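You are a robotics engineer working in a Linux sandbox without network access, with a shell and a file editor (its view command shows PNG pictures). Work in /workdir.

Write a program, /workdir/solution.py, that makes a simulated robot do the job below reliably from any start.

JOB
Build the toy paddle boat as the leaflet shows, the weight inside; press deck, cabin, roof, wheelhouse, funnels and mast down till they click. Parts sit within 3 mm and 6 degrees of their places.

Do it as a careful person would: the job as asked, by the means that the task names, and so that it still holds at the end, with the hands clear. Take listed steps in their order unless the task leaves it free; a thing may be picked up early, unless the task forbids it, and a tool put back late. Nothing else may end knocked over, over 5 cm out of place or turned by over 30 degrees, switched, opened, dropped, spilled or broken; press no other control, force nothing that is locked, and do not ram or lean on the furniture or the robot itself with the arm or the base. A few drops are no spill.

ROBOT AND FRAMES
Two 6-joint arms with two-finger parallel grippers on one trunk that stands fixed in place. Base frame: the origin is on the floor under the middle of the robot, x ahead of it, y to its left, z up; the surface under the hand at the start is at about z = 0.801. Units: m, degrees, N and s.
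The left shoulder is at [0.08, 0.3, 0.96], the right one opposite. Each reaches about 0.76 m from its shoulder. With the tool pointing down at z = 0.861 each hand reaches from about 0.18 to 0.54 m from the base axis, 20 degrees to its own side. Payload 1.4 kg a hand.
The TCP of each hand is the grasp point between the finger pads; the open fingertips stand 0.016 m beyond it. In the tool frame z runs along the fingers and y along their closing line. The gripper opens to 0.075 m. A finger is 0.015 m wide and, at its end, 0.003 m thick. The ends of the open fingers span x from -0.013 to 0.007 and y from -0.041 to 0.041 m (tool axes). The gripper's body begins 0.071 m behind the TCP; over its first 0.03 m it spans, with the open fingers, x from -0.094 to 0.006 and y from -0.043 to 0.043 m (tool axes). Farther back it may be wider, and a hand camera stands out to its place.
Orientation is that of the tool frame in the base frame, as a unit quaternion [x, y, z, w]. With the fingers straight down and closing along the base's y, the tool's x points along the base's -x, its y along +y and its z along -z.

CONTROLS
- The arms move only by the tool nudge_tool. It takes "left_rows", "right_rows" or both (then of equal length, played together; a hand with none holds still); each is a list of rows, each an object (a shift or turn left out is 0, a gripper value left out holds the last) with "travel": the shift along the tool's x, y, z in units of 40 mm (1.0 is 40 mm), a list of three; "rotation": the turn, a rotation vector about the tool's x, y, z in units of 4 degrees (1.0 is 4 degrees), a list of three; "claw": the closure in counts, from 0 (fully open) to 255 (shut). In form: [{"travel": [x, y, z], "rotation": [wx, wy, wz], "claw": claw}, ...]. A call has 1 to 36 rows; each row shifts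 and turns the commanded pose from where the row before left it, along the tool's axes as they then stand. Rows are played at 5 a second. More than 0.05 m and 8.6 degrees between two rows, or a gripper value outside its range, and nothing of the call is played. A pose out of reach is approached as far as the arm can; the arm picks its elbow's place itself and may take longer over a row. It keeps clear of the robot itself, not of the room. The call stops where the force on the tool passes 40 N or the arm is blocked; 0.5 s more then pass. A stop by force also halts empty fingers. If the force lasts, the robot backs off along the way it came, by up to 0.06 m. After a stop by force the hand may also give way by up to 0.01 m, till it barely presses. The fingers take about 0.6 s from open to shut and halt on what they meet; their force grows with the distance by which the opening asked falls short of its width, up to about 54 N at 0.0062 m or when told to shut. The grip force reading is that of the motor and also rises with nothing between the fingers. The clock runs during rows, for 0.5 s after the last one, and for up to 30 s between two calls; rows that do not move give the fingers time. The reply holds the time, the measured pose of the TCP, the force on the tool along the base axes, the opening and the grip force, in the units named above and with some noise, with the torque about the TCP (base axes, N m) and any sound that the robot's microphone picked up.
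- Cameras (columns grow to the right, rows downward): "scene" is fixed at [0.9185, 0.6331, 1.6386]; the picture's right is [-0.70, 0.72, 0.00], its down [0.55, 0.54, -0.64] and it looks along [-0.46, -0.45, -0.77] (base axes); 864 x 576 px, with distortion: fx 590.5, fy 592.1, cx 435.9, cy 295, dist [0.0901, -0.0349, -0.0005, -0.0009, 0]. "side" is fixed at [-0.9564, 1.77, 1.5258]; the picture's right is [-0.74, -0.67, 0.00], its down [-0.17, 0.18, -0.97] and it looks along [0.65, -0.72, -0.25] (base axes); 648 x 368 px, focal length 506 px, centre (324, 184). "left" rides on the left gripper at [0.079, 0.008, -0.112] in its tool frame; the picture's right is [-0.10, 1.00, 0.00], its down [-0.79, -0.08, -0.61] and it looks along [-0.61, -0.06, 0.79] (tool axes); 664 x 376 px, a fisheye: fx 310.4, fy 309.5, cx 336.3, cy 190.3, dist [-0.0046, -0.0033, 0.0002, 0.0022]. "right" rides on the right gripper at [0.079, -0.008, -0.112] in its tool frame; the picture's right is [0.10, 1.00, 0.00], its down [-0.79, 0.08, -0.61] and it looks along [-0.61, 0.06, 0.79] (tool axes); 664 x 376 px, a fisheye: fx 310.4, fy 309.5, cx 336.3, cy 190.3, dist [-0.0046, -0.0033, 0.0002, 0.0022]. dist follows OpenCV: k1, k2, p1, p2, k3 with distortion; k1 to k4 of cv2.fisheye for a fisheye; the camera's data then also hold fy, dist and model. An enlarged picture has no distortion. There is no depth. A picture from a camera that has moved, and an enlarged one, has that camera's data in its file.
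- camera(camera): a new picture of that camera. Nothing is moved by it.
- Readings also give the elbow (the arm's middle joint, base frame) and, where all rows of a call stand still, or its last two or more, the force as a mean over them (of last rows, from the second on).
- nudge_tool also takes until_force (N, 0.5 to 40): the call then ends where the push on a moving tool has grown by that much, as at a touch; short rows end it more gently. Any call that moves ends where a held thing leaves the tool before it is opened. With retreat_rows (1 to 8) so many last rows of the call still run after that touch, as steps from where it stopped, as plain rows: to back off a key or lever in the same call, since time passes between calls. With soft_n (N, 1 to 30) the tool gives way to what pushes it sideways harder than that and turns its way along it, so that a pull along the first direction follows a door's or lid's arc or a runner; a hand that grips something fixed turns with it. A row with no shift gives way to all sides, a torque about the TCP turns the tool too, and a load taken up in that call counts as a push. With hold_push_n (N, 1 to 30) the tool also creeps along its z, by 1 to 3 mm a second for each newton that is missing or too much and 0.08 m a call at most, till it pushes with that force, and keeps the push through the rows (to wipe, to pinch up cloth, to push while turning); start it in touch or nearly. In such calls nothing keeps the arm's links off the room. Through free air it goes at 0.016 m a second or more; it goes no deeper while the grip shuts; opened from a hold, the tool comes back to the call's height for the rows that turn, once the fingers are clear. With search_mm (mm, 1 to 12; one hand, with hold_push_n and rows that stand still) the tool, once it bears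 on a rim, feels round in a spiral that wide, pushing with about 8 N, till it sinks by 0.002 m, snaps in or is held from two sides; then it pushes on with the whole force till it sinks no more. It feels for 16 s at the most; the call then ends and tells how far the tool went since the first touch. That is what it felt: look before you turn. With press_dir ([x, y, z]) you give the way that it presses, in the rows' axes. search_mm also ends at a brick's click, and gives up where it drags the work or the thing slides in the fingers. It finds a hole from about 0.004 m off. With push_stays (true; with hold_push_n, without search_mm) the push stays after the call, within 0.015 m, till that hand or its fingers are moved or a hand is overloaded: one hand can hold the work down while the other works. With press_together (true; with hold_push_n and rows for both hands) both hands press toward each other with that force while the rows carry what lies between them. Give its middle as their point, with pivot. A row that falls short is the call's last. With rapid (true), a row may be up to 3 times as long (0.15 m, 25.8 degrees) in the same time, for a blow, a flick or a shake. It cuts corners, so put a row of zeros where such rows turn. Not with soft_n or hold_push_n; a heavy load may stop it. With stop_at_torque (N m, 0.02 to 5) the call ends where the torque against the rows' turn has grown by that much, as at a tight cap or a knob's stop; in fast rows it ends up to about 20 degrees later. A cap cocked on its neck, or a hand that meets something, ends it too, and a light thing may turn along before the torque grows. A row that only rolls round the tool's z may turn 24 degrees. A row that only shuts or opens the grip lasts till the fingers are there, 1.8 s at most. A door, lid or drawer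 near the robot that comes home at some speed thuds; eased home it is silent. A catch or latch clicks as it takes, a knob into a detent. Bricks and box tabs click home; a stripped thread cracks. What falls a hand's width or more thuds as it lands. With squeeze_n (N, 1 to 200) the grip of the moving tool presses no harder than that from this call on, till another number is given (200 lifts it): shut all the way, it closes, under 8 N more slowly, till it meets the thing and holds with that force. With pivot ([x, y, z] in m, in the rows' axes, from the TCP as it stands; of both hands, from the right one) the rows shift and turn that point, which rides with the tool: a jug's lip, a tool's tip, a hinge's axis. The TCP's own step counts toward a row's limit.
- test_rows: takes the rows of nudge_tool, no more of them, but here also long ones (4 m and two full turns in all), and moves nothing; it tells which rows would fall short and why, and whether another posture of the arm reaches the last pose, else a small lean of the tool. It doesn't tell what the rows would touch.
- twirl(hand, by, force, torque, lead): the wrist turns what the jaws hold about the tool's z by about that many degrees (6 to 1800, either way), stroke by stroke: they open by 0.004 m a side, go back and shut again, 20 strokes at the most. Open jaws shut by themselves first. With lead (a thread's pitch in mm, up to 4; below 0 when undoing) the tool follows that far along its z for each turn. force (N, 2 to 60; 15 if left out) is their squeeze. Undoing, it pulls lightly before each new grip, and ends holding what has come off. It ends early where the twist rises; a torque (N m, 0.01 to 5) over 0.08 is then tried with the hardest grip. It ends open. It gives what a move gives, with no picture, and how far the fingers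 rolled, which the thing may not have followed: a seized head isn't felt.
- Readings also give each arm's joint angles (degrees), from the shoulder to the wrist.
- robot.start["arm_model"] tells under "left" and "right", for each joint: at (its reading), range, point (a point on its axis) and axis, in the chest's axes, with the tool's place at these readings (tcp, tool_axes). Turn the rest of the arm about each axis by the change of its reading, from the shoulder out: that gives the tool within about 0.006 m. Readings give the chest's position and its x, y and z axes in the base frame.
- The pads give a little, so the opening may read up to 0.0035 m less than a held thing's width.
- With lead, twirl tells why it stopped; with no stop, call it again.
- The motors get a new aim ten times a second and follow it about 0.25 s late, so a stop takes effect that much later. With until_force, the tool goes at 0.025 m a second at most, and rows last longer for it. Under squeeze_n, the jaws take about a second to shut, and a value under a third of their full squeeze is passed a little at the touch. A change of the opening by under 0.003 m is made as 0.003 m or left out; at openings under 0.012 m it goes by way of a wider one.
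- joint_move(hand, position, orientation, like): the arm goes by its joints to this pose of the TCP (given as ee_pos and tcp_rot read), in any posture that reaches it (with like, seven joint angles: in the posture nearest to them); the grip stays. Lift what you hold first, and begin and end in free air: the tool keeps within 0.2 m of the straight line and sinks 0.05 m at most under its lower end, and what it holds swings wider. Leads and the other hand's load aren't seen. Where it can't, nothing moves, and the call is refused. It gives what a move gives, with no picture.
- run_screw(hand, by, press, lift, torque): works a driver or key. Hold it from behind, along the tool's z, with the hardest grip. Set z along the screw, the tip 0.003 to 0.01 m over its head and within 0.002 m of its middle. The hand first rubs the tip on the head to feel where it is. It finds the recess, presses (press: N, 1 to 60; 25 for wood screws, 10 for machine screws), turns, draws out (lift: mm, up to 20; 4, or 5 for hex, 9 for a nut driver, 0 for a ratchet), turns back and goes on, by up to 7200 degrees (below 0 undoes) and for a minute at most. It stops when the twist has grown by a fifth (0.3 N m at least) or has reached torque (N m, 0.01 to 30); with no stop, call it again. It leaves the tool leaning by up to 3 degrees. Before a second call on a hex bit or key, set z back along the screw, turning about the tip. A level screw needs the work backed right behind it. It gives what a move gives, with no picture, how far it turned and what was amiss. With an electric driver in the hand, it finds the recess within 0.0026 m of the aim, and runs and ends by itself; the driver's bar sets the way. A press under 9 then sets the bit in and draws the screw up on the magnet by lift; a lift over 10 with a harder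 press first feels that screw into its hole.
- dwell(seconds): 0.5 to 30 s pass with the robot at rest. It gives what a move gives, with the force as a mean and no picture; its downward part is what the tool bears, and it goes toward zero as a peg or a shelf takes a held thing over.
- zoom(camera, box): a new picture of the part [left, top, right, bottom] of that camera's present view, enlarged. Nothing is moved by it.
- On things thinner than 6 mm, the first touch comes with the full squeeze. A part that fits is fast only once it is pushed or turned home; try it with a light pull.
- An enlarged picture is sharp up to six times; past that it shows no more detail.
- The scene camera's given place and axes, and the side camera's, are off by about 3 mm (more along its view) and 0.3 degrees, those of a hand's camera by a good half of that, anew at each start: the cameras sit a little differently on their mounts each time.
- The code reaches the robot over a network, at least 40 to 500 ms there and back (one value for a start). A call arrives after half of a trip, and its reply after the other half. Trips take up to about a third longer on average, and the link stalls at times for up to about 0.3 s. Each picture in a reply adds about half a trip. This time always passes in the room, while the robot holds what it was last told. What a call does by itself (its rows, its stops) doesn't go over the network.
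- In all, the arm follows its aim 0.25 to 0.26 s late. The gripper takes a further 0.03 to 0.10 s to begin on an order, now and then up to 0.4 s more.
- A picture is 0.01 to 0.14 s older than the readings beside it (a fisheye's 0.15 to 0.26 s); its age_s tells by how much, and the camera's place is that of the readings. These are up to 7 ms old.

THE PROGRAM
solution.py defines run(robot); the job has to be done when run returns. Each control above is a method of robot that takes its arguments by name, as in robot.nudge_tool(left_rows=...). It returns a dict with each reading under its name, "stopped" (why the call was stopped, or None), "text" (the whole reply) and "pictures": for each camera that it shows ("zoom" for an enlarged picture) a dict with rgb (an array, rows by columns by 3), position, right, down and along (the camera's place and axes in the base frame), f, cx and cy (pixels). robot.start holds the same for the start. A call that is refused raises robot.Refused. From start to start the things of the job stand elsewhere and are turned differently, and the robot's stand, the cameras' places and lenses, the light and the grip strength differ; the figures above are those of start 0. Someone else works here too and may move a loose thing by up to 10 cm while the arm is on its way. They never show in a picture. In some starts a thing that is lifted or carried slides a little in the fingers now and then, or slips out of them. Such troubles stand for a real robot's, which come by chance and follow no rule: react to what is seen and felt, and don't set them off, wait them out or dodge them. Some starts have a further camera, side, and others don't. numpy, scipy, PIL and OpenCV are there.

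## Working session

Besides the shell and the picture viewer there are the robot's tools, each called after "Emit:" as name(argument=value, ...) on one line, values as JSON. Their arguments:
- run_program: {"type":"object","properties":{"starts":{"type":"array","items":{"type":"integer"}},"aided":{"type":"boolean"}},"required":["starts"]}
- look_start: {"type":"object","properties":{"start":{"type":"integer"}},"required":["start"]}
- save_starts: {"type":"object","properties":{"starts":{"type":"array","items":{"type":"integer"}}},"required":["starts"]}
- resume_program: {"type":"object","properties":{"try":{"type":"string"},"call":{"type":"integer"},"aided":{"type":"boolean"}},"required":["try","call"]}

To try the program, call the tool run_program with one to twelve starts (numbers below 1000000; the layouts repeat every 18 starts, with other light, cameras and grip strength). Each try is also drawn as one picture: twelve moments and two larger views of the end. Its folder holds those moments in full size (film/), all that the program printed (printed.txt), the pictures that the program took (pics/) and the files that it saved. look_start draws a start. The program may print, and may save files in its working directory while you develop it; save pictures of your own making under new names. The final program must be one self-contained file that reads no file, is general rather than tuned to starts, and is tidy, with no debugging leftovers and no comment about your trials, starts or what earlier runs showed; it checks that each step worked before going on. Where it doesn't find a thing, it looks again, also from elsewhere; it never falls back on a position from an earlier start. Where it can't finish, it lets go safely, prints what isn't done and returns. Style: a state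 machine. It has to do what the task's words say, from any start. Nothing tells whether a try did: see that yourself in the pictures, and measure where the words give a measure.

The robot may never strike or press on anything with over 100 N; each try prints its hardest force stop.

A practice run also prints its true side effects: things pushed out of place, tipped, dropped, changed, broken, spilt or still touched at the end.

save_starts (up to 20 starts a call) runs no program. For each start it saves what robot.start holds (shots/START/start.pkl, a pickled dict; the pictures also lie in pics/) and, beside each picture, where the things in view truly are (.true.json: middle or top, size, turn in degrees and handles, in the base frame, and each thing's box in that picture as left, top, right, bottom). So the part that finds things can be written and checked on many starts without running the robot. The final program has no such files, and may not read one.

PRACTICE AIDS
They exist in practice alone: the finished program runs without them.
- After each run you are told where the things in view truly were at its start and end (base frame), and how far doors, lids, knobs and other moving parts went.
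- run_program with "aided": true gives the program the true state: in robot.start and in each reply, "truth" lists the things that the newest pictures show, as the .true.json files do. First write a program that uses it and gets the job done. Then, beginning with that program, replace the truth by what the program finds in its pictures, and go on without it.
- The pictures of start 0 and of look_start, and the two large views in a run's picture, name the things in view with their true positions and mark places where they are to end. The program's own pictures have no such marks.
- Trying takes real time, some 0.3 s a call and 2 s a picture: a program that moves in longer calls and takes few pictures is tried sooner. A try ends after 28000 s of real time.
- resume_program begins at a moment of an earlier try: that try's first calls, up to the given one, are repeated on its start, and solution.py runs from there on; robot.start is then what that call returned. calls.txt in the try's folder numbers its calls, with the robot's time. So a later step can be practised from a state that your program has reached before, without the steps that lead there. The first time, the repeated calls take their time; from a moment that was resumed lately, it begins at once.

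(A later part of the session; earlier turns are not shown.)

Emit:
run_program(starts=[113,114,115,116,117,118,119,120,121,122,123,125], aided=true)

```text
start 113: the program ran to its end; ended at 654 s after 429 calls; force stops 0; side effects: none; picture: runs/031_start113/film.png
truly, at the start (base frame, m): boat hull middle [0.347, -0.153, 0.839], turned -57.0 degrees; metal weight middle [0.321, 0.093, 0.823], turned 52.0 degrees; paddle wheel middle [0.327, 0.156, 0.834], turned -93.0 degrees; green flag middle [0.385, 0.278, 0.82], turned 51.0 degrees; life ring middle [0.396, 0.008, 0.817], turned -173.0 degrees; boat deck middle [0.426, 0.144, 0.821], turned -93.0 degrees; boat cabin middle [0.394, -0.352, 0.829], turned -48.0 degrees; cabin roof middle [0.362, -0.539, 0.826], turned -102.0 degrees; boat wheelhouse middle [0.31, 0.003, 0.827], turned -115.0 degrees; orange funnel middle [0.251, -0.435, 0.821], turned -70.0 degrees; orange funnel middle [0.263, -0.517, 0.821], turned 4.0 degrees; boat mast middle [0.298, -0.502, 0.852], turned -93.0 degrees; pacifier middle [0.558, 0.341, 0.827], turned -93.0 degrees; polish remover dabber middle [0.518, -0.428, 0.845], turned -93.0 degrees; tweezers middle [0.552, 0.232, 0.807], turned -13.0 degrees; boat work board middle [0.357, -0.134, 0.812], turned -93.0 degrees
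truly, at the end (base frame, m): boat hull middle [0.345, -0.154, 0.839], turned -57.0 degrees; metal weight middle [0.351, -0.164, 0.847], turned 123.0 degrees; paddle wheel middle [0.291, -0.073, 0.85], turned -57.0 degrees; green flag middle [0.392, -0.226, 0.923], turned -56.0 degrees; life ring middle [0.317, -0.113, 0.858], turned -170.0 degrees; boat deck middle [0.356, -0.172, 0.857], turned -57.0 degrees; boat cabin middle [0.351, -0.164, 0.87], turned 123.0 degrees; cabin roof middle [0.351, -0.164, 0.893], turned -57.0 degrees; boat wheelhouse middle [0.362, -0.181, 0.907], turned -57.0 degrees; orange funnel middle [0.35, -0.135, 0.914], turned 110.0 degrees; orange funnel middle [0.325, -0.151, 0.914], turned 176.0 degrees; boat mast middle [0.386, -0.218, 0.893], turned -58.0 degrees; dabber dish middle [0.518, -0.428, 0.894], slid to -0.0 (shut 0.0, open 0.004); polish remover dabber middle [0.518, -0.428, 0.845], turned -93.0 degrees; gel pot lid middle [0.512, -0.538, 0.831], turned -93.0 degrees; gel polish pot middle [0.512, -0.538, 0.815], turned -93.0 degrees
truly, parts that move: nail care drawer slides from 0 (shut) to 425 (open) mm: 0 at the start, 0 to 0 on the way, 0 at the end; dabber dish slides from 0 (shut) to 4 (open) mm: -0 at the start, -0 to -0 on the way, -0 at the end
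The boat is built.

start 114: the program ran to its end; ended at 760 s after 500 calls; force stops 0; side effects: none; picture: runs/031_start114/film.png
truly, at the start (base frame, m): boat hull middle [0.446, -0.027, 0.83], turned -96.0 degrees; metal weight middle [0.39, 0.135, 0.814], turned 61.0 degrees; paddle wheel middle [0.428, 0.263, 0.825], turned -96.0 degrees; green flag middle [0.545, 0.092, 0.811], turned -23.0 degrees; life ring middle [0.361, 0.075, 0.808], turned -137.0 degrees; boat deck middle [0.527, 0.245, 0.812], turned -96.0 degrees; boat cabin middle [0.309, -0.409, 0.82], turned -98.0 degrees; cabin roof middle [0.38, -0.246, 0.817], turned -127.0 degrees; boat wheelhouse middle [0.36, -0.022, 0.818], turned -151.0 degrees; orange funnel middle [0.506, -0.083, 0.812], turned 132.0 degrees; orange funnel middle [0.542, -0.428, 0.804], turned -178.0 degrees; boat mast middle [0.36, -0.392, 0.843], turned -96.0 degrees; boat work board middle [0.441, -0.028, 0.803], turned -96.0 degrees; dabber dish middle [0.584, -0.331, 0.885], slid to -0.0 (shut 0.0, open 0.004); spare toothbrush head middle [0.639, 0.251, 0.833], turned -96.0 degrees; spare toothbrush head middle [0.636, 0.221, 0.833], turned -96.0 degrees
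truly, at the end (base frame, m): boat hull middle [0.446, -0.025, 0.83], turned -96.0 degrees; metal weight middle [0.445, -0.037, 0.838], turned 84.0 degrees; paddle wheel middle [0.457, 0.072, 0.841], turned -96.0 degrees; green flag middle [0.438, -0.111, 0.914], turned -95.0 degrees; life ring middle [0.452, 0.024, 0.849], turned 17.0 degrees; boat deck middle [0.444, -0.046, 0.848], turned -96.0 degrees; boat cabin middle [0.445, -0.037, 0.861], turned -96.0 degrees; cabin roof middle [0.445, -0.037, 0.884], turned -96.0 degrees; boat wheelhouse middle [0.443, -0.057, 0.898], turned -96.0 degrees; orange funnel middle [0.462, -0.014, 0.905], turned 171.0 degrees; orange funnel middle [0.432, -0.011, 0.905], turned -117.0 degrees; boat mast middle [0.438, -0.101, 0.884], turned -96.0 degrees; dabber dish middle [0.584, -0.331, 0.885], slid to -0.0 (shut 0.0, open 0.004); gel pot lid middle [0.572, -0.441, 0.821], turned -96.0 degrees; first false fingernail middle [0.564, -0.508, 0.814], turned -96.0 degrees; second false fingernail middle [0.562, -0.524, 0.814], turned -96.0 degrees
truly, parts that move: dabber dish slides from 0 (shut) to 4 (open) mm: -0 at the start, -0 to -0 on the way, -0 at the end; nail care drawer slides from 0 (shut) to 425 (open) mm: 0 at the start, 0 to 0 on the way, 0 at the end
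The boat is built.

start 115: the program ran to its end; ended at 790 s after 482 calls; force stops 0; side effects: none; picture: runs/031_start115/film.png
truly, at the start (base frame, m): boat hull middle [0.545, -0.077, 0.835], turned -72.0 degrees; metal weight middle [0.423, -0.064, 0.819], turned -102.0 degrees; paddle wheel middle [0.413, 0.226, 0.83], turned -168.0 degrees; green flag middle [0.416, 0.326, 0.816], turned -99.0 degrees; life ring middle [0.421, 0.032, 0.813], turned -166.0 degrees; boat deck middle [0.532, 0.222, 0.817], turned -82.0 degrees; boat cabin middle [0.545, -0.251, 0.825], turned 4.0 degrees; cabin roof middle [0.582, -0.381, 0.822], turned -88.0 degrees; boat wheelhouse middle [0.432, -0.139, 0.823], turned -30.0 degrees; orange funnel middle [0.485, -0.342, 0.817], turned -69.0 degrees; orange funnel middle [0.54, -0.469, 0.817], turned 169.0 degrees; boat mast middle [0.479, -0.444, 0.848], turned -88.0 degrees; boat work board middle [0.508, -0.073, 0.808], turned -88.0 degrees; spare toothbrush head middle [0.666, 0.232, 0.838], turned -88.0 degrees; tweezers middle [0.674, 0.308, 0.803], turned -8.0 degrees; spare toothbrush head middle [0.667, 0.202, 0.838], turned -88.0 degrees
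truly, at the end (base frame, m): boat hull middle [0.512, -0.135, 0.835], turned -119.0 degrees; metal weight middle [0.507, -0.145, 0.843], turned -119.0 degrees; paddle wheel middle [0.56, -0.05, 0.846], turned -119.0 degrees; green flag middle [0.471, -0.211, 0.92], turned -119.0 degrees; life ring middle [0.536, -0.093, 0.854], turned 44.0 degrees; boat deck middle [0.502, -0.153, 0.854], turned -119.0 degrees; boat cabin middle [0.507, -0.145, 0.866], turned 61.0 degrees; cabin roof middle [0.507, -0.145, 0.889], turned -119.0 degrees; boat wheelhouse middle [0.497, -0.163, 0.903], turned -28.0 degrees; orange funnel middle [0.506, -0.116, 0.91], turned 152.0 degrees; orange funnel middle [0.532, -0.131, 0.91], turned -85.0 degrees; boat mast middle [0.476, -0.202, 0.89], turned -97.0 degrees; dabber dish middle [0.692, -0.352, 0.89], slid to -0.0 (shut 0.0, open 0.004); pacifier middle [0.67, 0.417, 0.823], turned -88.0 degrees; gel pot lid middle [0.696, -0.462, 0.827], turned -88.0 degrees; polish remover dabber middle [0.692, -0.352, 0.841], turned -88.0 degrees
truly, parts that move: dabber dish slides from 0 (shut) to 4 (open) mm: -0 at the start, -0 to -0 on the way, -0 at the end; nail care drawer slides from 0 (shut) to 425 (open) mm: 0 at the start, 0 to 0 on the way, 0 at the end; makeup drawer slides from 0 (shut) to 425 (open) mm: 0 at the start, 0 to 0 on the way, 0 at the end
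The boat is built.

start 116: the program ran to its end; ended at 800 s after 509 calls; force stops 0; side effects: none; picture: runs/031_start116/film.png
truly, at the start (base frame, m): boat hull middle [0.543, -0.086, 0.843], turned 80.0 degrees; metal weight middle [0.496, 0.072, 0.827], turned -11.0 degrees; paddle wheel middle [0.43, 0.001, 0.838], turned -154.0 degrees; green flag middle [0.513, 0.345, 0.824], turned 17.0 degrees; life ring middle [0.489, 0.272, 0.821], turned 28.0 degrees; boat deck middle [0.598, 0.276, 0.825], turned -87.0 degrees; boat cabin middle [0.574, -0.258, 0.833], turned -93.0 degrees; cabin roof middle [0.555, -0.447, 0.83], turned 115.0 degrees; boat wheelhouse middle [0.47, -0.496, 0.831], turned -66.0 degrees; orange funnel middle [0.415, -0.295, 0.825], turned 83.0 degrees; orange funnel middle [0.421, -0.125, 0.825], turned -23.0 degrees; boat mast middle [0.46, -0.438, 0.856], turned -93.0 degrees; boat work board middle [0.517, -0.071, 0.816], turned -93.0 degrees; dabber dish middle [0.68, -0.363, 0.898], slid to -0.0 (shut 0.0, open 0.004); polish remover dabber middle [0.68, -0.363, 0.849], turned -93.0 degrees; spare toothbrush head middle [0.697, 0.221, 0.846], turned -93.0 degrees
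truly, at the end (base frame, m): boat hull middle [0.499, -0.167, 0.843], turned 59.0 degrees; metal weight middle [0.506, -0.157, 0.851], turned 59.0 degrees; paddle wheel middle [0.449, -0.251, 0.854], turned -121.0 degrees; green flag middle [0.544, -0.094, 0.927], turned 57.0 degrees; life ring middle [0.474, -0.209, 0.862], turned 48.0 degrees; boat deck middle [0.51, -0.149, 0.861], turned 58.0 degrees; boat cabin middle [0.505, -0.157, 0.874], turned -121.0 degrees; cabin roof middle [0.505, -0.157, 0.897], turned 59.0 degrees; boat wheelhouse middle [0.515, -0.14, 0.911], turned -31.0 degrees; orange funnel middle [0.505, -0.186, 0.918], turned 40.0 degrees; orange funnel middle [0.479, -0.171, 0.918], turned 134.0 degrees; boat mast middle [0.538, -0.102, 0.897], turned -16.0 degrees; dabber dish middle [0.68, -0.363, 0.898], slid to -0.0 (shut 0.0, open 0.004); gel pot lid middle [0.675, -0.473, 0.835], turned -93.0 degrees; polish remover dabber middle [0.68, -0.363, 0.849], turned -93.0 degrees; first false fingernail middle [0.672, -0.541, 0.827], turned -93.0 degrees
truly, parts that move: dabber dish slides from 0 (shut) to 4 (open) mm: -0 at the start, -0 to -0 on the way, -0 at the end; nail care drawer slides from 0 (shut) to 425 (open) mm: 0 at the start, 0 to 0 on the way, 0 at the end; makeup drawer slides from 0 (shut) to 425 (open) mm: 0 at the start, 0 to 0 on the way, 0 at the end
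The boat is built.

start 117: the program ran to its end; ended at 707 s after 441 calls; force stops 0; side effects: none; picture: runs/031_start117/film.png
truly, at the start (base frame, m): boat hull middle [0.494, -0.173, 0.826], turned -95.0 degrees; metal weight middle [0.436, -0.035, 0.81], turned -79.0 degrees; paddle wheel middle [0.545, 0.265, 0.817], turned 168.0 degrees; green flag middle [0.473, 0.054, 0.807], turned -54.0 degrees; life ring middle [0.418, 0.178, 0.804], turned -141.0 degrees; boat deck middle [0.57, 0.1, 0.808], turned -95.0 degrees; boat cabin middle [0.521, -0.325, 0.816], turned -10.0 degrees; cabin roof middle [0.546, -0.461, 0.813], turned -96.0 degrees; boat wheelhouse middle [0.419, -0.462, 0.814], turned 146.0 degrees; orange funnel middle [0.478, -0.56, 0.808], turned 164.0 degrees; orange funnel middle [0.473, -0.38, 0.808], turned -14.0 degrees; boat mast middle [0.414, -0.539, 0.839], turned -95.0 degrees; boat work board middle [0.489, -0.174, 0.799], turned -95.0 degrees
truly, at the end (base frame, m): boat hull middle [0.49, -0.175, 0.826], turned -96.0 degrees; metal weight middle [0.488, -0.187, 0.834], turned -96.0 degrees; paddle wheel middle [0.498, -0.078, 0.837], turned 84.0 degrees; green flag middle [0.481, -0.262, 0.91], turned -96.0 degrees; life ring middle [0.494, -0.127, 0.845], turned -61.0 degrees; boat deck middle [0.488, -0.196, 0.844], turned -96.0 degrees; boat cabin middle [0.489, -0.187, 0.857], turned 84.0 degrees; cabin roof middle [0.489, -0.187, 0.88], turned -96.0 degrees; boat wheelhouse middle [0.486, -0.207, 0.894], turned 84.0 degrees; orange funnel middle [0.506, -0.164, 0.901], turned 153.0 degrees; orange funnel middle [0.476, -0.161, 0.901], turned 121.0 degrees; boat mast middle [0.482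, -0.251, 0.88], turned -92.0 degrees; dabber dish middle [0.637, -0.475, 0.881], slid to -0.0 (shut 0.0, open 0.004); polish remover dabber middle [0.637, -0.475, 0.832], turned -95.0 degrees; gel pot lid middle [0.627, -0.584, 0.817], turned -95.0 degrees; gel polish pot middle [0.627, -0.584, 0.802], turned -95.0 degrees
truly, parts that move: dabber dish slides from 0 (shut) to 4 (open) mm: -0 at the start, -0 to -0 on the way, -0 at the end; nail care drawer slides from 0 (shut) to 425 (open) mm: 0 at the start, 0 to 0 on the way, 0 at the end; makeup drawer slides from 0 (shut) to 425 (open) mm: 0 at the start, 0 to 0 on the way, 0 at the end
Setback: the right arm was stopped in row 6 (right hand): the held thing left the tool; the commanded pose is now the measured one
The boat is built.

start 118: the program ran to its end; ended at 642 s after 424 calls; force stops 0; side effects: none; picture: runs/031_start118/film.png
truly, at the start (base frame, m): boat hull middle [0.366, -0.069, 0.837], turned -107.0 degrees; metal weight middle [0.355, 0.223, 0.82], turned 150.0 degrees; paddle wheel middle [0.29, 0.301, 0.831], turned 151.0 degrees; green flag middle [0.339, 0.335, 0.806], turned -167.0 degrees; life ring middle [0.476, -0.094, 0.814], turned 15.0 degrees; boat deck middle [0.437, 0.177, 0.819], turned -87.0 degrees; boat cabin middle [0.453, -0.303, 0.826], turned -133.0 degrees; cabin roof middle [0.478, -0.434, 0.823], turned 137.0 degrees; boat wheelhouse middle [0.499, -0.519, 0.824], turned -74.0 degrees; orange funnel middle [0.47, -0.051, 0.819], turned 105.0 degrees; orange funnel middle [0.357, -0.243, 0.819], turned -166.0 degrees; boat mast middle [0.372, -0.477, 0.85], turned -87.0 degrees; tweezers middle [0.554, 0.277, 0.804],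 turned -7.0 degrees; spare toothbrush head middle [0.547, 0.201, 0.839], turned -87.0 degrees; pacifier middle [0.549, 0.387, 0.824], turned -87.0 degrees; dabber dish middle [0.584, -0.382, 0.891], slid to -0.0 (shut 0.0, open 0.004)
truly, at the end (base frame, m): boat hull middle [0.364, -0.07, 0.837], turned -107.0 degrees; metal weight middle [0.361, -0.081, 0.844], turned -107.0 degrees; paddle wheel middle [0.393, 0.023, 0.847], turned 73.0 degrees; green flag middle [0.339, -0.152, 0.921], turned -106.0 degrees; life ring middle [0.378, -0.024, 0.855], turned -131.0 degrees; boat deck middle [0.358, -0.09, 0.855], turned -107.0 degrees; boat cabin middle [0.36, -0.082, 0.867], turned -107.0 degrees; cabin roof middle [0.36, -0.082, 0.89], turned -107.0 degrees; boat wheelhouse middle [0.355, -0.101, 0.904], turned -17.0 degrees; orange funnel middle [0.353, -0.053, 0.911], turned 131.0 degrees; orange funnel middle [0.382, -0.062, 0.911], turned 161.0 degrees; boat mast middle [0.342, -0.143, 0.891], turned -29.0 degrees; dabber dish middle [0.584, -0.382, 0.891], slid to -0.0 (shut 0.0, open 0.004); dental retainer middle [0.559, 0.479, 0.807], turned -67.0 degrees; polish remover dabber middle [0.584, -0.382, 0.843], turned -87.0 degrees; gel pot lid middle [0.589, -0.492, 0.828], turned -87.0 degrees
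truly, parts that move: dabber dish slides from 0 (shut) to 4 (open) mm: -0 at the start, -0 to -0 on the way, -0 at the end; nail care drawer slides from 0 (shut) to 425 (open) mm: 0 at the start, 0 to 0 on the way, 0 at the end; makeup drawer slides from 0 (shut) to 425 (open) mm: 0 at the start, 0 to 0 on the way, 0 at the end
The boat is built.

start 119: the program ran to its end; ended at 733 s after 443 calls; force stops 0; side effects: none; picture: runs/031_start119/film.png
truly, at the start (base frame, m): boat hull middle [0.473, -0.093, 0.834], turned -92.0 degrees; metal weight middle [0.436, 0.317, 0.818], turned -155.0 degrees; paddle wheel middle [0.428, 0.128, 0.828], turned -91.0 degrees; green flag middle [0.371, 0.074, 0.815], turned -84.0 degrees; life ring middle [0.394, -0.005, 0.812], turned 53.0 degrees; boat deck middle [0.53, 0.185, 0.816], turned -92.0 degrees; boat cabin middle [0.497, -0.402, 0.824], turned -92.0 degrees; cabin roof middle [0.396, -0.363, 0.821], turned -78.0 degrees; boat wheelhouse middle [0.468, -0.246, 0.822], turned -25.0 degrees; orange funnel middle [0.46, -0.541, 0.812], turned 94.0 degrees; orange funnel middle [0.566, -0.172, 0.816], turned -63.0 degrees; boat mast middle [0.418, -0.463, 0.847], turned -92.0 degrees; boat work board middle [0.467, -0.094, 0.807], turned -92.0 degrees; dabber dish middle [0.636, -0.384, 0.889], slid to -0.0 (shut 0.0, open 0.004); polish remover dabber middle [0.636, -0.384, 0.84], turned -92.0 degrees; spare toothbrush head middle [0.641, 0.201, 0.837], turned -92.0 degrees
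truly, at the end (base frame, m): boat hull middle [0.47, -0.094, 0.834], turned -92.0 degrees; metal weight middle [0.469, -0.106, 0.842], turned 88.0 degrees; paddle wheel middle [0.474, 0.003, 0.845], turned -92.0 degrees; green flag middle [0.467, -0.18, 0.918], turned -92.0 degrees; life ring middle [0.472, -0.046, 0.853], turned -85.0 degrees; boat deck middle [0.469, -0.115, 0.852], turned -92.0 degrees; boat cabin middle [0.47, -0.106, 0.865], turned 88.0 degrees; cabin roof middle [0.47, -0.106, 0.888], turned -92.0 degrees; boat wheelhouse middle [0.469, -0.126, 0.902], turned 88.0 degrees; orange funnel middle [0.455, -0.081, 0.909], turned -38.0 degrees; orange funnel middle [0.485, -0.082, 0.909], turned 167.0 degrees; boat mast middle [0.467, -0.17, 0.888], turned -90.0 degrees; dabber dish middle [0.636, -0.384, 0.889], slid to -0.0 (shut 0.0, open 0.004); polish remover dabber middle [0.636, -0.384, 0.84], turned -92.0 degrees; gel pot lid middle [0.633, -0.494, 0.826], turned -92.0 degrees; gel polish pot middle [0.633, -0.494, 0.81], turned -92.0 degrees
truly, parts that move: dabber dish slides from 0 (shut) to 4 (open) mm: -0 at the start, -0 to -0 on the way, -0 at the end; nail care drawer slides from 0 (shut) to 425 (open) mm: 0 at the start, 0 to 0 on the way, 0 at the end; roller set switch turns from -11 (shut) to 11 (open) degrees: -11 at the start, -11 to -11 on the way, -11 at the end
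The boat is built.

start 120: the program ran to its end; ended at 740 s after 481 calls; force stops 0; side effects: none; picture: runs/031_start120/film.png
truly, at the start (base frame, m): boat hull middle [0.406, -0.041, 0.835], turned -91.0 degrees; metal weight middle [0.302, 0.04, 0.818], turned 164.0 degrees; paddle wheel middle [0.32, 0.28, 0.829], turned -26.0 degrees; green flag middle [0.323, 0.386, 0.816], turned 17.0 degrees; life ring middle [0.479, 0.077, 0.812], turned -95.0 degrees; boat deck middle [0.462, 0.237, 0.817], turned -91.0 degrees; boat cabin middle [0.464, -0.242, 0.824], turned -177.0 degrees; cabin roof middle [0.455, -0.404, 0.821], turned 126.0 degrees; boat wheelhouse middle [0.29, -0.256, 0.822], turned 178.0 degrees; orange funnel middle [0.283, -0.328, 0.816], turned 63.0 degrees; orange funnel middle [0.385, -0.335, 0.817], turned 42.0 degrees; boat mast middle [0.354, -0.412, 0.848], turned -91.0 degrees; dabber dish middle [0.573, -0.343, 0.889], slid to -0.0 (shut 0.0, open 0.004); polish remover dabber middle [0.573, -0.343, 0.841], turned -91.0 degrees; spare toothbrush head middle [0.576, 0.242, 0.837], turned -91.0 degrees; spare toothbrush head middle [0.576, 0.212, 0.837], turned -91.0 degrees
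truly, at the end (base frame, m): boat hull middle [0.406, -0.043, 0.835], turned -87.0 degrees; metal weight middle [0.407, -0.055, 0.842], turned -87.0 degrees; paddle wheel middle [0.401, 0.055, 0.845], turned -87.0 degrees; green flag middle [0.41, -0.129, 0.919], turned -86.0 degrees; life ring middle [0.404, 0.006, 0.853], turned 98.0 degrees; boat deck middle [0.407, -0.064, 0.853], turned -87.0 degrees; boat cabin middle [0.407, -0.055, 0.865], turned -87.0 degrees; cabin roof middle [0.407, -0.055, 0.889], turned -87.0 degrees; boat wheelhouse middle [0.407, -0.075, 0.903], turned -87.0 degrees; orange funnel middle [0.39, -0.03, 0.91], turned 165.0 degrees; orange funnel middle [0.42, -0.029, 0.91], turned 113.0 degrees; boat mast middle [0.41, -0.119, 0.889], turned -85.0 degrees; dabber dish middle [0.573, -0.343, 0.889], slid to -0.0 (shut 0.0, open 0.004); gel pot lid middle [0.57, -0.453, 0.826], turned -91.0 degrees; polish remover dabber middle [0.573, -0.343, 0.841], turned -91.0 degrees; gel polish pot middle [0.57, -0.453, 0.81], turned -91.0 degrees
truly, parts that move: dabber dish slides from 0 (shut) to 4 (open) mm: -0 at the start, -0 to -0 on the way, -0 at the end; nail care drawer slides from 0 (shut) to 425 (open) mm: 0 at the start, 0 to 0 on the way, 0 at the end; makeup drawer slides from 0 (shut) to 425 (open) mm: 0 at the start, 0 to 0 on the way, 0 at the end
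The boat is built.

start 121: the program ran to its end; ended at 594 s after 411 calls; force stops 0; side effects: none; picture: runs/031_start121/film.png
truly, at the start (base frame, m): boat hull middle [0.41, -0.021, 0.836], turned -89.0 degrees; metal weight middle [0.436, 0.391, 0.819], turned -156.0 degrees; paddle wheel middle [0.321, 0.186, 0.83], turned 29.0 degrees; green flag middle [0.438, 0.128, 0.817], turned 156.0 degrees; life ring middle [0.483, 0.08, 0.813], turned 154.0 degrees; boat deck middle [0.455, 0.259, 0.818], turned -89.0 degrees; boat cabin middle [0.452, -0.236, 0.825], turned 17.0 degrees; cabin roof middle [0.494, -0.385, 0.822], turned -81.0 degrees; boat wheelhouse middle [0.315, 0.002, 0.823], turned -9.0 degrees; orange funnel middle [0.333, -0.108, 0.818], turned -83.0 degrees; orange funnel middle [0.319, -0.343, 0.818], turned -125.0 degrees; boat mast middle [0.372, -0.393, 0.849], turned -89.0 degrees; spare toothbrush head middle [0.566, 0.28, 0.838], turned -89.0 degrees; spare toothbrush head middle [0.566, 0.25, 0.838], turned -89.0 degrees; dabber dish middle [0.586, -0.305, 0.89], slid to -0.0 (shut 0.0, open 0.004); polish remover dabber middle [0.586, -0.305, 0.842], turned -89.0 degrees
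truly, at the end (base frame, m): boat hull middle [0.405, -0.027, 0.836], turned -89.0 degrees; metal weight middle [0.405, -0.039, 0.843], turned 92.0 degrees; paddle wheel middle [0.402, 0.07, 0.846], turned -89.0 degrees; green flag middle [0.407, -0.113, 0.92], turned -89.0 degrees; life ring middle [0.404, 0.022, 0.854], turned 6.0 degrees; boat deck middle [0.405, -0.048, 0.854], turned -89.0 degrees; boat cabin middle [0.405, -0.039, 0.866], turned 91.0 degrees; cabin roof middle [0.405, -0.039, 0.889], turned -89.0 degrees; boat wheelhouse middle [0.406, -0.059, 0.904], turned -90.0 degrees; orange funnel middle [0.39, -0.014, 0.911], turned 176.0 degrees; orange funnel middle [0.42, -0.014, 0.911], turned 157.0 degrees; boat mast middle [0.407, -0.103, 0.89], turned -84.0 degrees; pacifier middle [0.572, 0.465, 0.823], turned -89.0 degrees; dabber dish middle [0.586, -0.305, 0.89], slid to -0.0 (shut 0.0, open 0.004); gel pot lid middle [0.588, -0.415, 0.827], turned -89.0 degrees; first false fingernail middle [0.589, -0.483, 0.82], turned -89.0 degrees
truly, parts that move: dabber dish slides from 0 (shut) to 4 (open) mm: -0 at the start, -0 to -0 on the way, -0 at the end; nail care drawer slides from 0 (shut) to 425 (open) mm: 0 at the start, 0 to 0 on the way, 0 at the end
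The boat is built.

start 122: the program ran to its end; ended at 707 s after 462 calls; force stops 0; side effects: none; picture: runs/031_start122/film.png
truly, at the start (base frame, m): boat hull middle [0.399, 0.024, 0.826], turned -88.0 degrees; metal weight middle [0.309, 0.087, 0.81], turned 156.0 degrees; paddle wheel middle [0.302, 0.269, 0.821], turned 67.0 degrees; green flag middle [0.307, 0.161, 0.807], turned 38.0 degrees; life ring middle [0.304, 0.44, 0.804], turned -166.0 degrees; boat deck middle [0.444, 0.373, 0.808], turned 92.0 degrees; boat cabin middle [0.331, -0.145, 0.816], turned 158.0 degrees; cabin roof middle [0.44, -0.257, 0.813], turned -120.0 degrees; boat wheelhouse middle [0.306, -0.259, 0.814], turned 32.0 degrees; orange funnel middle [0.28, 0.035, 0.808], turned 165.0 degrees; orange funnel middle [0.345, -0.311, 0.808], turned 153.0 degrees; boat mast middle [0.369, -0.349, 0.839], turned -88.0 degrees; boat work board middle [0.394, 0.022, 0.799], turned -88.0 degrees; dabber dish middle [0.581, -0.255, 0.881], slid to -0.0 (shut 0.0, open 0.004); boat leaflet middle [0.612, 0.031, 0.923], turned -88.0 degrees; spare toothbrush head middle [0.549, 0.299, 0.829], turned -88.0 degrees
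truly, at the end (base frame, m): boat hull middle [0.402, 0.023, 0.826], turned -89.0 degrees; metal weight middle [0.402, 0.011, 0.834], turned 91.0 degrees; paddle wheel middle [0.399, 0.121, 0.837], turned 91.0 degrees; green flag middle [0.405, -0.063, 0.91], turned -89.0 degrees; life ring middle [0.401, 0.072, 0.845], turned 22.0 degrees; boat deck middle [0.403, 0.002, 0.844], turned -88.0 degrees; boat cabin middle [0.403, 0.011, 0.857], turned -88.0 degrees; cabin roof middle [0.403, 0.011, 0.88], turned -88.0 degrees; boat wheelhouse middle [0.403, -0.009, 0.894], turned -178.0 degrees; orange funnel middle [0.387, 0.036, 0.901], turned 117.0 degrees; orange funnel middle [0.417, 0.037, 0.901], turned 79.0 degrees; boat mast middle [0.404, -0.053, 0.88], turned -78.0 degrees; pacifier middle [0.55, 0.514, 0.814], turned -88.0 degrees; spare toothbrush head middle [0.548, 0.329, 0.829], turned -88.0 degrees; tweezers middle [0.555, 0.405, 0.794], turned -8.0 degrees; spare toothbrush head middle [0.549, 0.299, 0.829], turned -88.0 degrees
truly, parts that move: dabber dish slides from 0 (shut) to 4 (open) mm: -0 at the start, -0 to -0 on the way, -0 at the end; nail care drawer slides from 0 (shut) to 425 (open) mm: 0 at the start, 0 to 0 on the way, 0 at the end; makeup drawer slides from 0 (shut) to 425 (open) mm: 0 at the start, 0 to 0 on the way, 0 at the end
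Setback: there is no free way for the left arm
The boat is built.

start 123: the program ran to its end; ended at 774 s after 464 calls; force stops 0; side effects: none; picture: runs/031_start123/film.png
truly, at the start (base frame, m): boat hull middle [0.491, -0.03, 0.845], turned 124.0 degrees; metal weight middle [0.599, 0.355, 0.829], turned -18.0 degrees; paddle wheel middle [0.456, 0.29, 0.84], turned -52.0 degrees; green flag middle [0.471, 0.362, 0.826], turned -39.0 degrees; life ring middle [0.469, 0.177, 0.823], turned -139.0 degrees; boat deck middle [0.568, 0.238, 0.827], turned -96.0 degrees; boat cabin middle [0.5, -0.248, 0.835], turned 83.0 degrees; cabin roof middle [0.478, -0.456, 0.832], turned 143.0 degrees; boat wheelhouse middle [0.363, -0.214, 0.833], turned 163.0 degrees; orange funnel middle [0.368, -0.414, 0.827], turned -59.0 degrees; orange funnel middle [0.377, -0.315, 0.827], turned 23.0 degrees; boat mast middle [0.408, -0.401, 0.858], turned -96.0 degrees; dabber dish middle [0.636, -0.326, 0.9], slid to -0.0 (shut 0.0, open 0.004); polish remover dabber middle [0.636, -0.326, 0.851], turned -96.0 degrees; gel pot lid middle [0.625, -0.435, 0.837], turned -96.0 degrees; gel polish pot middle [0.625, -0.435, 0.821], turned -96.0 degrees
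truly, at the end (base frame, m): boat hull middle [0.408, -0.049, 0.845], turned 84.0 degrees; metal weight middle [0.409, -0.036, 0.853], turned -96.0 degrees; paddle wheel middle [0.398, -0.146, 0.856], turned -96.0 degrees; green flag middle [0.417, 0.037, 0.929], turned 83.0 degrees; life ring middle [0.404, -0.097, 0.864], turned 134.0 degrees; boat deck middle [0.41, -0.028, 0.863], turned 84.0 degrees; boat cabin middle [0.409, -0.037, 0.876], turned 84.0 degrees; cabin roof middle [0.409, -0.037, 0.899], turned 84.0 degrees; boat wheelhouse middle [0.411, -0.017, 0.913], turned 174.0 degrees; orange funnel middle [0.422, -0.063, 0.92], turned -51.0 degrees; orange funnel middle [0.392, -0.06, 0.92], turned 50.0 degrees; boat mast middle [0.416, 0.027, 0.899], turned -86.0 degrees; dabber dish middle [0.636, -0.326, 0.9], slid to -0.0 (shut 0.0, open 0.004); gel pot lid middle [0.625, -0.435, 0.837], turned -96.0 degrees; first false fingernail middle [0.618, -0.503, 0.829], turned -96.0 degrees; second false fingernail middle [0.617, -0.519, 0.829], turned -96.0 degrees
truly, parts that move: dabber dish slides from 0 (shut) to 4 (open) mm: -0 at the start, -0 to -0 on the way, -0 at the end; nail care drawer slides from 0 (shut) to 425 (open) mm: 0 at the start, 0 to 0 on the way, 0 at the end; makeup drawer slides from 0 (shut) to 425 (open) mm: 0 at the start, 0 to 0 on the way, 0 at the end
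The boat is built.

start 125: the program ran to its end; ended at 667 s after 417 calls; force stops 0; side effects: none; picture: runs/031_start125/film.png
truly, at the start (base frame, m): boat hull middle [0.435, -0.136, 0.834], turned -112.0 degrees; metal weight middle [0.504, 0.317, 0.808], turned -172.0 degrees; paddle wheel middle [0.424, 0.239, 0.828], turned -110.0 degrees; green flag middle [0.376, 0.181, 0.815], turned -97.0 degrees; life ring middle [0.541, -0.107, 0.811], turned -96.0 degrees; boat deck middle [0.542, 0.137, 0.816], turned -96.0 degrees; boat cabin middle [0.443, -0.385, 0.823], turned -77.0 degrees; cabin roof middle [0.464, -0.526, 0.82], turned 92.0 degrees; boat wheelhouse middle [0.361, -0.421, 0.821], turned 141.0 degrees; orange funnel middle [0.344, -0.278, 0.815], turned 105.0 degrees; orange funnel middle [0.565, -0.527, 0.807], turned 131.0 degrees; boat mast middle [0.378, -0.5, 0.847], turned -96.0 degrees; pacifier middle [0.684, 0.327, 0.821], turned -96.0 degrees; tweezers middle [0.672, 0.218, 0.801], turned -16.0 degrees; spare toothbrush head middle [0.654, 0.144, 0.836], turned -96.0 degrees; makeup drawer middle [0.609, 0.263, 0.657], slid to 0.0 (shut 0.0, open 0.425)
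truly, at the end (base frame, m): boat hull middle [0.434, -0.135, 0.834], turned -112.0 degrees; metal weight middle [0.43, -0.146, 0.841], turned 68.0 degrees; paddle wheel middle [0.472, -0.045, 0.844], turned -112.0 degrees; green flag middle [0.402, -0.215, 0.918], turned -111.0 degrees; life ring middle [0.452, -0.09, 0.852], turned -93.0 degrees; boat deck middle [0.426, -0.154, 0.852], turned -112.0 degrees; boat cabin middle [0.43, -0.146, 0.864], turned 68.0 degrees; cabin roof middle [0.43, -0.146, 0.887], turned -112.0 degrees; boat wheelhouse middle [0.422, -0.164, 0.901], turned 68.0 degrees; orange funnel middle [0.453, -0.128, 0.908], turned 148.0 degrees; orange funnel middle [0.425, -0.117, 0.908], turned 68.0 degrees; boat mast middle [0.405, -0.205, 0.888], turned -117.0 degrees; dabber dish middle [0.602, -0.439, 0.888], slid to -0.0 (shut 0.0, open 0.004); polish remover dabber middle [0.602, -0.439, 0.84], turned -96.0 degrees; gel pot lid middle [0.59, -0.548, 0.825], turned -96.0 degrees; gel polish pot middle [0.59, -0.548, 0.809], turned -96.0 degrees
truly, parts that move: makeup drawer slides from 0 (shut) to 425 (open) mm: 0 at the start, 0 to 0 on the way, 0 at the end; dabber dish slides from 0 (shut) to 4 (open) mm: -0 at the start, -0 to -0 on the way, -0 at the end; nail care drawer slides from 0 (shut) to 425 (open) mm: 0 at the start, 0 to 0 on the way, 0 at the end; roller set switch turns from -11 (shut) to 11 (open) degrees: -11 at the start, -11 to -11 on the way, -11 at the end
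The boat is built.
```

```bash
cd /workdir && ls src dev runs | head -120 && wc -l src/* solution.py
```

```text
dev:
__pycache__
both
build.py
cast.py
cast2.py
draw.py
ed.py
end.py
exp.py
final.py
lg
mont.py
old.py
rec.py
rs.py
rw.py
show.py
stats.py
t0.py
t1.py
t13.py
t14.py
t15.py
t16.py
t17.py
t18.py
t19.py
t20.py
t21.py
t22.py
t23.py
t24.py
t25.py
t26.py
t27.py
t28.py
t30.py
t31.py
t32.py
t33.py
t34.py
t35.py
t36.py
t37.py
t38.py
t39.py
t40.py
t41.py
t42.py
t43.py
t44.py
t45.py
t46.py
t47.py
t50.py
t51.py
t52.py
tile.py
tracer.py
truth.py
tune.py

runs:
002_start4
003_start4
004_start4
005_start0
005_start1
005_start2
006_start10
006_start11
006_start12
006_start16
006_start17
006_start3
006_start4
006_start5
006_start6
006_start7
006_start8
006_start9
007_start3
007_start5
007_start7
008_start3
008_start5
008_start7
008_start9
009_start21
009_start3
010_start12
010_start3
010_start4
011_start12
011_start4
012_start11
012_start12
012_start13
012_start14
012_start15
012_start16
012_start3
012_start4
012_start5
012_start7
013_start4
013_start5
014_start3
014_start4
014_start5
015_start5
016_start3
016_start5
017_start3
017_start5
018_start0
018_start1
018_start10
018_start17
      0 src/__pycache__
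      7 src/_head.txt
    102 src/a_geometry.py
     95 src/b_kinematics.py
    193 src/c_mesh.py
    185 src/d_shapes.py
     83 src/e_colour.py
    155 src/f_view.py
    150 src/g_fit.py
    157 src/h_kit.py
    193 src/i_find.py
    134 src/j_arm.py
    175 src/k_world.py
    399 src/l_plan.py
    226 src/m_rig.py
    377 src/n_machine.py
   2675 solution.py
   5306 totalwc: src/__pycache__: Is a directory
```

```bash
cd /workdir && timeout 200 python dev/end.py 031; grep "shortfall [3-9]\|SETBACK" runs/031_*/out.txt | cut -c1-220
```

```text
031_start113 wheel [ 0.9 -0.4  0.3] est -0.3 flag [ 0.2  0.5 -0.2] 1 ring [-0.4 -0.5  0.3] worst paddle wheel 1.1
031_start114 wheel [0.4 0.2 0.3] est 1.2 flag [ 0.4  1.  -0.2] 1 ring [-0.3  0.4  0.3] worst green flag 1.0
031_start115 wheel [0.7 0.5 0.1] est -0.1 flag [0.7 0.4 0.6] -0 ring [0.9 0.3 0.1] worst life ring 1.0
031_start116 wheel [ 0.5 -0.3  0.3] est -0.7 flag [ 0.  -1.  -0.2] -2 ring [ 0.4 -0.1  0.3] worst green flag 1.0
031_start117 wheel [ 0.5 -1.7  0.3] est -1.3 flag [ 1.3  0.  -0.2] -0 ring [ 0.7 -0.7  0.3] worst paddle wheel 1.8
031_start118 wheel [ 0.3  0.7 -0.1] est 0.3 flag [-0.6 -0.1  0.4] 1 ring [ 0.6  0.  -0.1] worst metal weight 1.0
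031_start119 wheel [0.8 0.2 0.3] est 0.7 flag [-0.   0.1 -0.2] 0 ring [0.9 0.1 0.3] worst life ring 0.9
031_start120 wheel [-0.1 -0.3 -0.4] est -0.6 flag [ 0.1 -0.4  0.1] 1 ring [ 0.   0.3 -0.4] worst boat wheelhouse 0.8
031_start121 wheel [ 1.  -1.  -0.2] est -1.3 flag [0.1 0.2 0.3] -0 ring [ 0.1  0.  -0.2] worst paddle wheel 1.4
031_start122 wheel [ 0.  -1.4  0.3] est -1.2 flag [ 0.1  0.8 -0.2] -0 ring [ 0.  -0.4  0.3] worst paddle wheel 1.4
031_start123 wheel [0.3 0.3 0.3] est 0.1 flag [ 0.3 -0.3 -0.2] -1 ring [ 0.7 -0.8  0.3] worst life ring 1.1
031_start125 wheel [ 0.6  1.3 -0.1] est 1.0 flag [0.4 0.5 0.4] 1 ring [ 0.8 -0.2 -0.1] worst paddle wheel 1.5
runs/031_start117/out.txt:  64 c30 p10 SETBACK the right arm was stopped in row 6 (right hand): the held thing left the tool; the commanded pose is now the measured one
runs/031_start120/out.txt: 479 c323 p102     travel right [ 64.2 38.2 95.5 52.1 -73.3 82.3] shortfall 3.1
runs/031_start122/out.txt: 502 c342 p101     travel left [-65. 22.8 133. -62.5 83.6 4.1] shortfall 8.2
runs/031_start122/out.txt: 502 c342 p101 SETBACK there is no free way for the left arm
runs/031_start122/out.txt: 505 c344 p101     travel left [-65. 22.8 133. -62.5 83.6 4.1] shortfall 5.3
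```

```bash
cd /workdir && grep -n -B14 -A14 "SETBACK" runs/031_start122/out.txt | cut -c1-220
```

```text
414- 484 c331 p99     travel left [-58. 44.6 72.9 76.1 20. 46.8] shortfall 1.6
415- 490 c333 p100    look board 0.79/36 hull 0.53/50 deck 0.86/50 ring 0.41/20 wheel 0.45/52 funnel 0.86/102
416- 492 c334 p100       move left 6 miss [-1.9 -0.7 0.2 0.1 0.2 0.1] trim [0. 0. 0. 0. 0. 0.] F [ 0.2 0.4 -0.4]
417- 494 c335 p100       move left 4 miss [ 0.6 -1.7 1.8 -0.3 0. 0.4] trim [ 1.5 0.6 -0.1 -0. -0.1 -0.1] F [-0.1 -0.2 0.2]
418- 494 c336 p101    look board 0.72/19 hull 0.38/16 funnel 0.80/93
419- 496 c337 p101       move left 4 miss [-1.1 1.2 -0.8 -0. 0.1 -0.4] trim [ 1.1 1.9 -1.6 0.2 -0.2 -0.4] F [ 0.5 -1.4 0. ]
420- 497 c338 p101       move left 3 miss [ 0.1 -1.2 1.9 0.1 -0.3 0. ] trim [ 1.9 0.9 -0.9 0.3 -0.3 -0.1] F [ 0. -1.8 1.6]
421- 498 c339 p101       move left 1 miss [ 0.2 -1. 1.7 -0.1 -0.3 -0. ] trim [ 1.8 1.9 -2.4 0.2 -0.1 -0.1] F [-0.5 -1.5 2.7]
422- 499 c340 p101       move left 1 miss [ 0.2 -0.8 1.6 -0.3 -0.1 -0.1] trim [ 1.5 2.7 -3.8 0.3 0.2 -0.1] F [-0.1 -0.9 1.4]
423- 499 c340 p101   grasp miss [ 0.5 0. 1.7 -0.3 0.2 -0. ]
424- 500 c341 p101       opening 0.0 16.7
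425- 502 c342 p101       move left 5 miss [-2.9 0.6 1.3 0.4 0.2 0.1] trim [0. 0. 5. 0. 0. 0.] F [ 0.3 1.5 -1.8]
426- 502 c342 p101 BRING funnel
427- 502 c342 p101     travel left [-65. 22.8 133. -62.5 83.6 4.1] shortfall 8.2
428: 502 c342 p101 SETBACK there is no free way for the left arm
429- 502 c342 p101 RECOVER funnel
430- 505 c344 p101       move left 3 miss [-1.7 2.1 0.8 0.4 0.2 -0. ] trim [0. 0. 5. 0. 0. 0.] F [-0.1 0.6 -1.6]
431- 505 c344 p101 CHOOSE funnel
432- 505 c344 p101   PLAN funnel left cost 12.4 width 17 to roof [25.4 90.1] [16.7 33.2]
433- 505 c344 p101 BRING funnel
434- 505 c344 p101     travel left [-65. 22.8 133. -62.5 83.6 4.1] shortfall 5.3
435- 513 c345 p101     aim right [13.9 -5.3 82.3 80.8 34. 50.8] of 27
436- 518 c346 p101 LINE_UP funnel
437- 518 c348 p103    look hull 0.58/61 deck 0.80/81 ring 0.24/90 wheel 0.76/48 cabin 0.27/115 roof 0.49/117 wheelho 0.45/85 funnel 0.60/79 funnel 0.69/78 board 0.71/74
438- 518 c348 p103   in hand [-1.1 -0. -2.9 0.5 3.2 -0.6]
439- 518 c348 p103 CHOOSE funnel
440- 518 c348 p103   PLAN funnel left cost 13.3 width 17 to board [90.1 5.6] [16.7 33.2]
441- 518 c348 p103 SET_DOWN funnel
442- 526 c349 p103     travel left [-58. 49.2 64.5 59.5 3. -19.3] shortfall 0.0
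```

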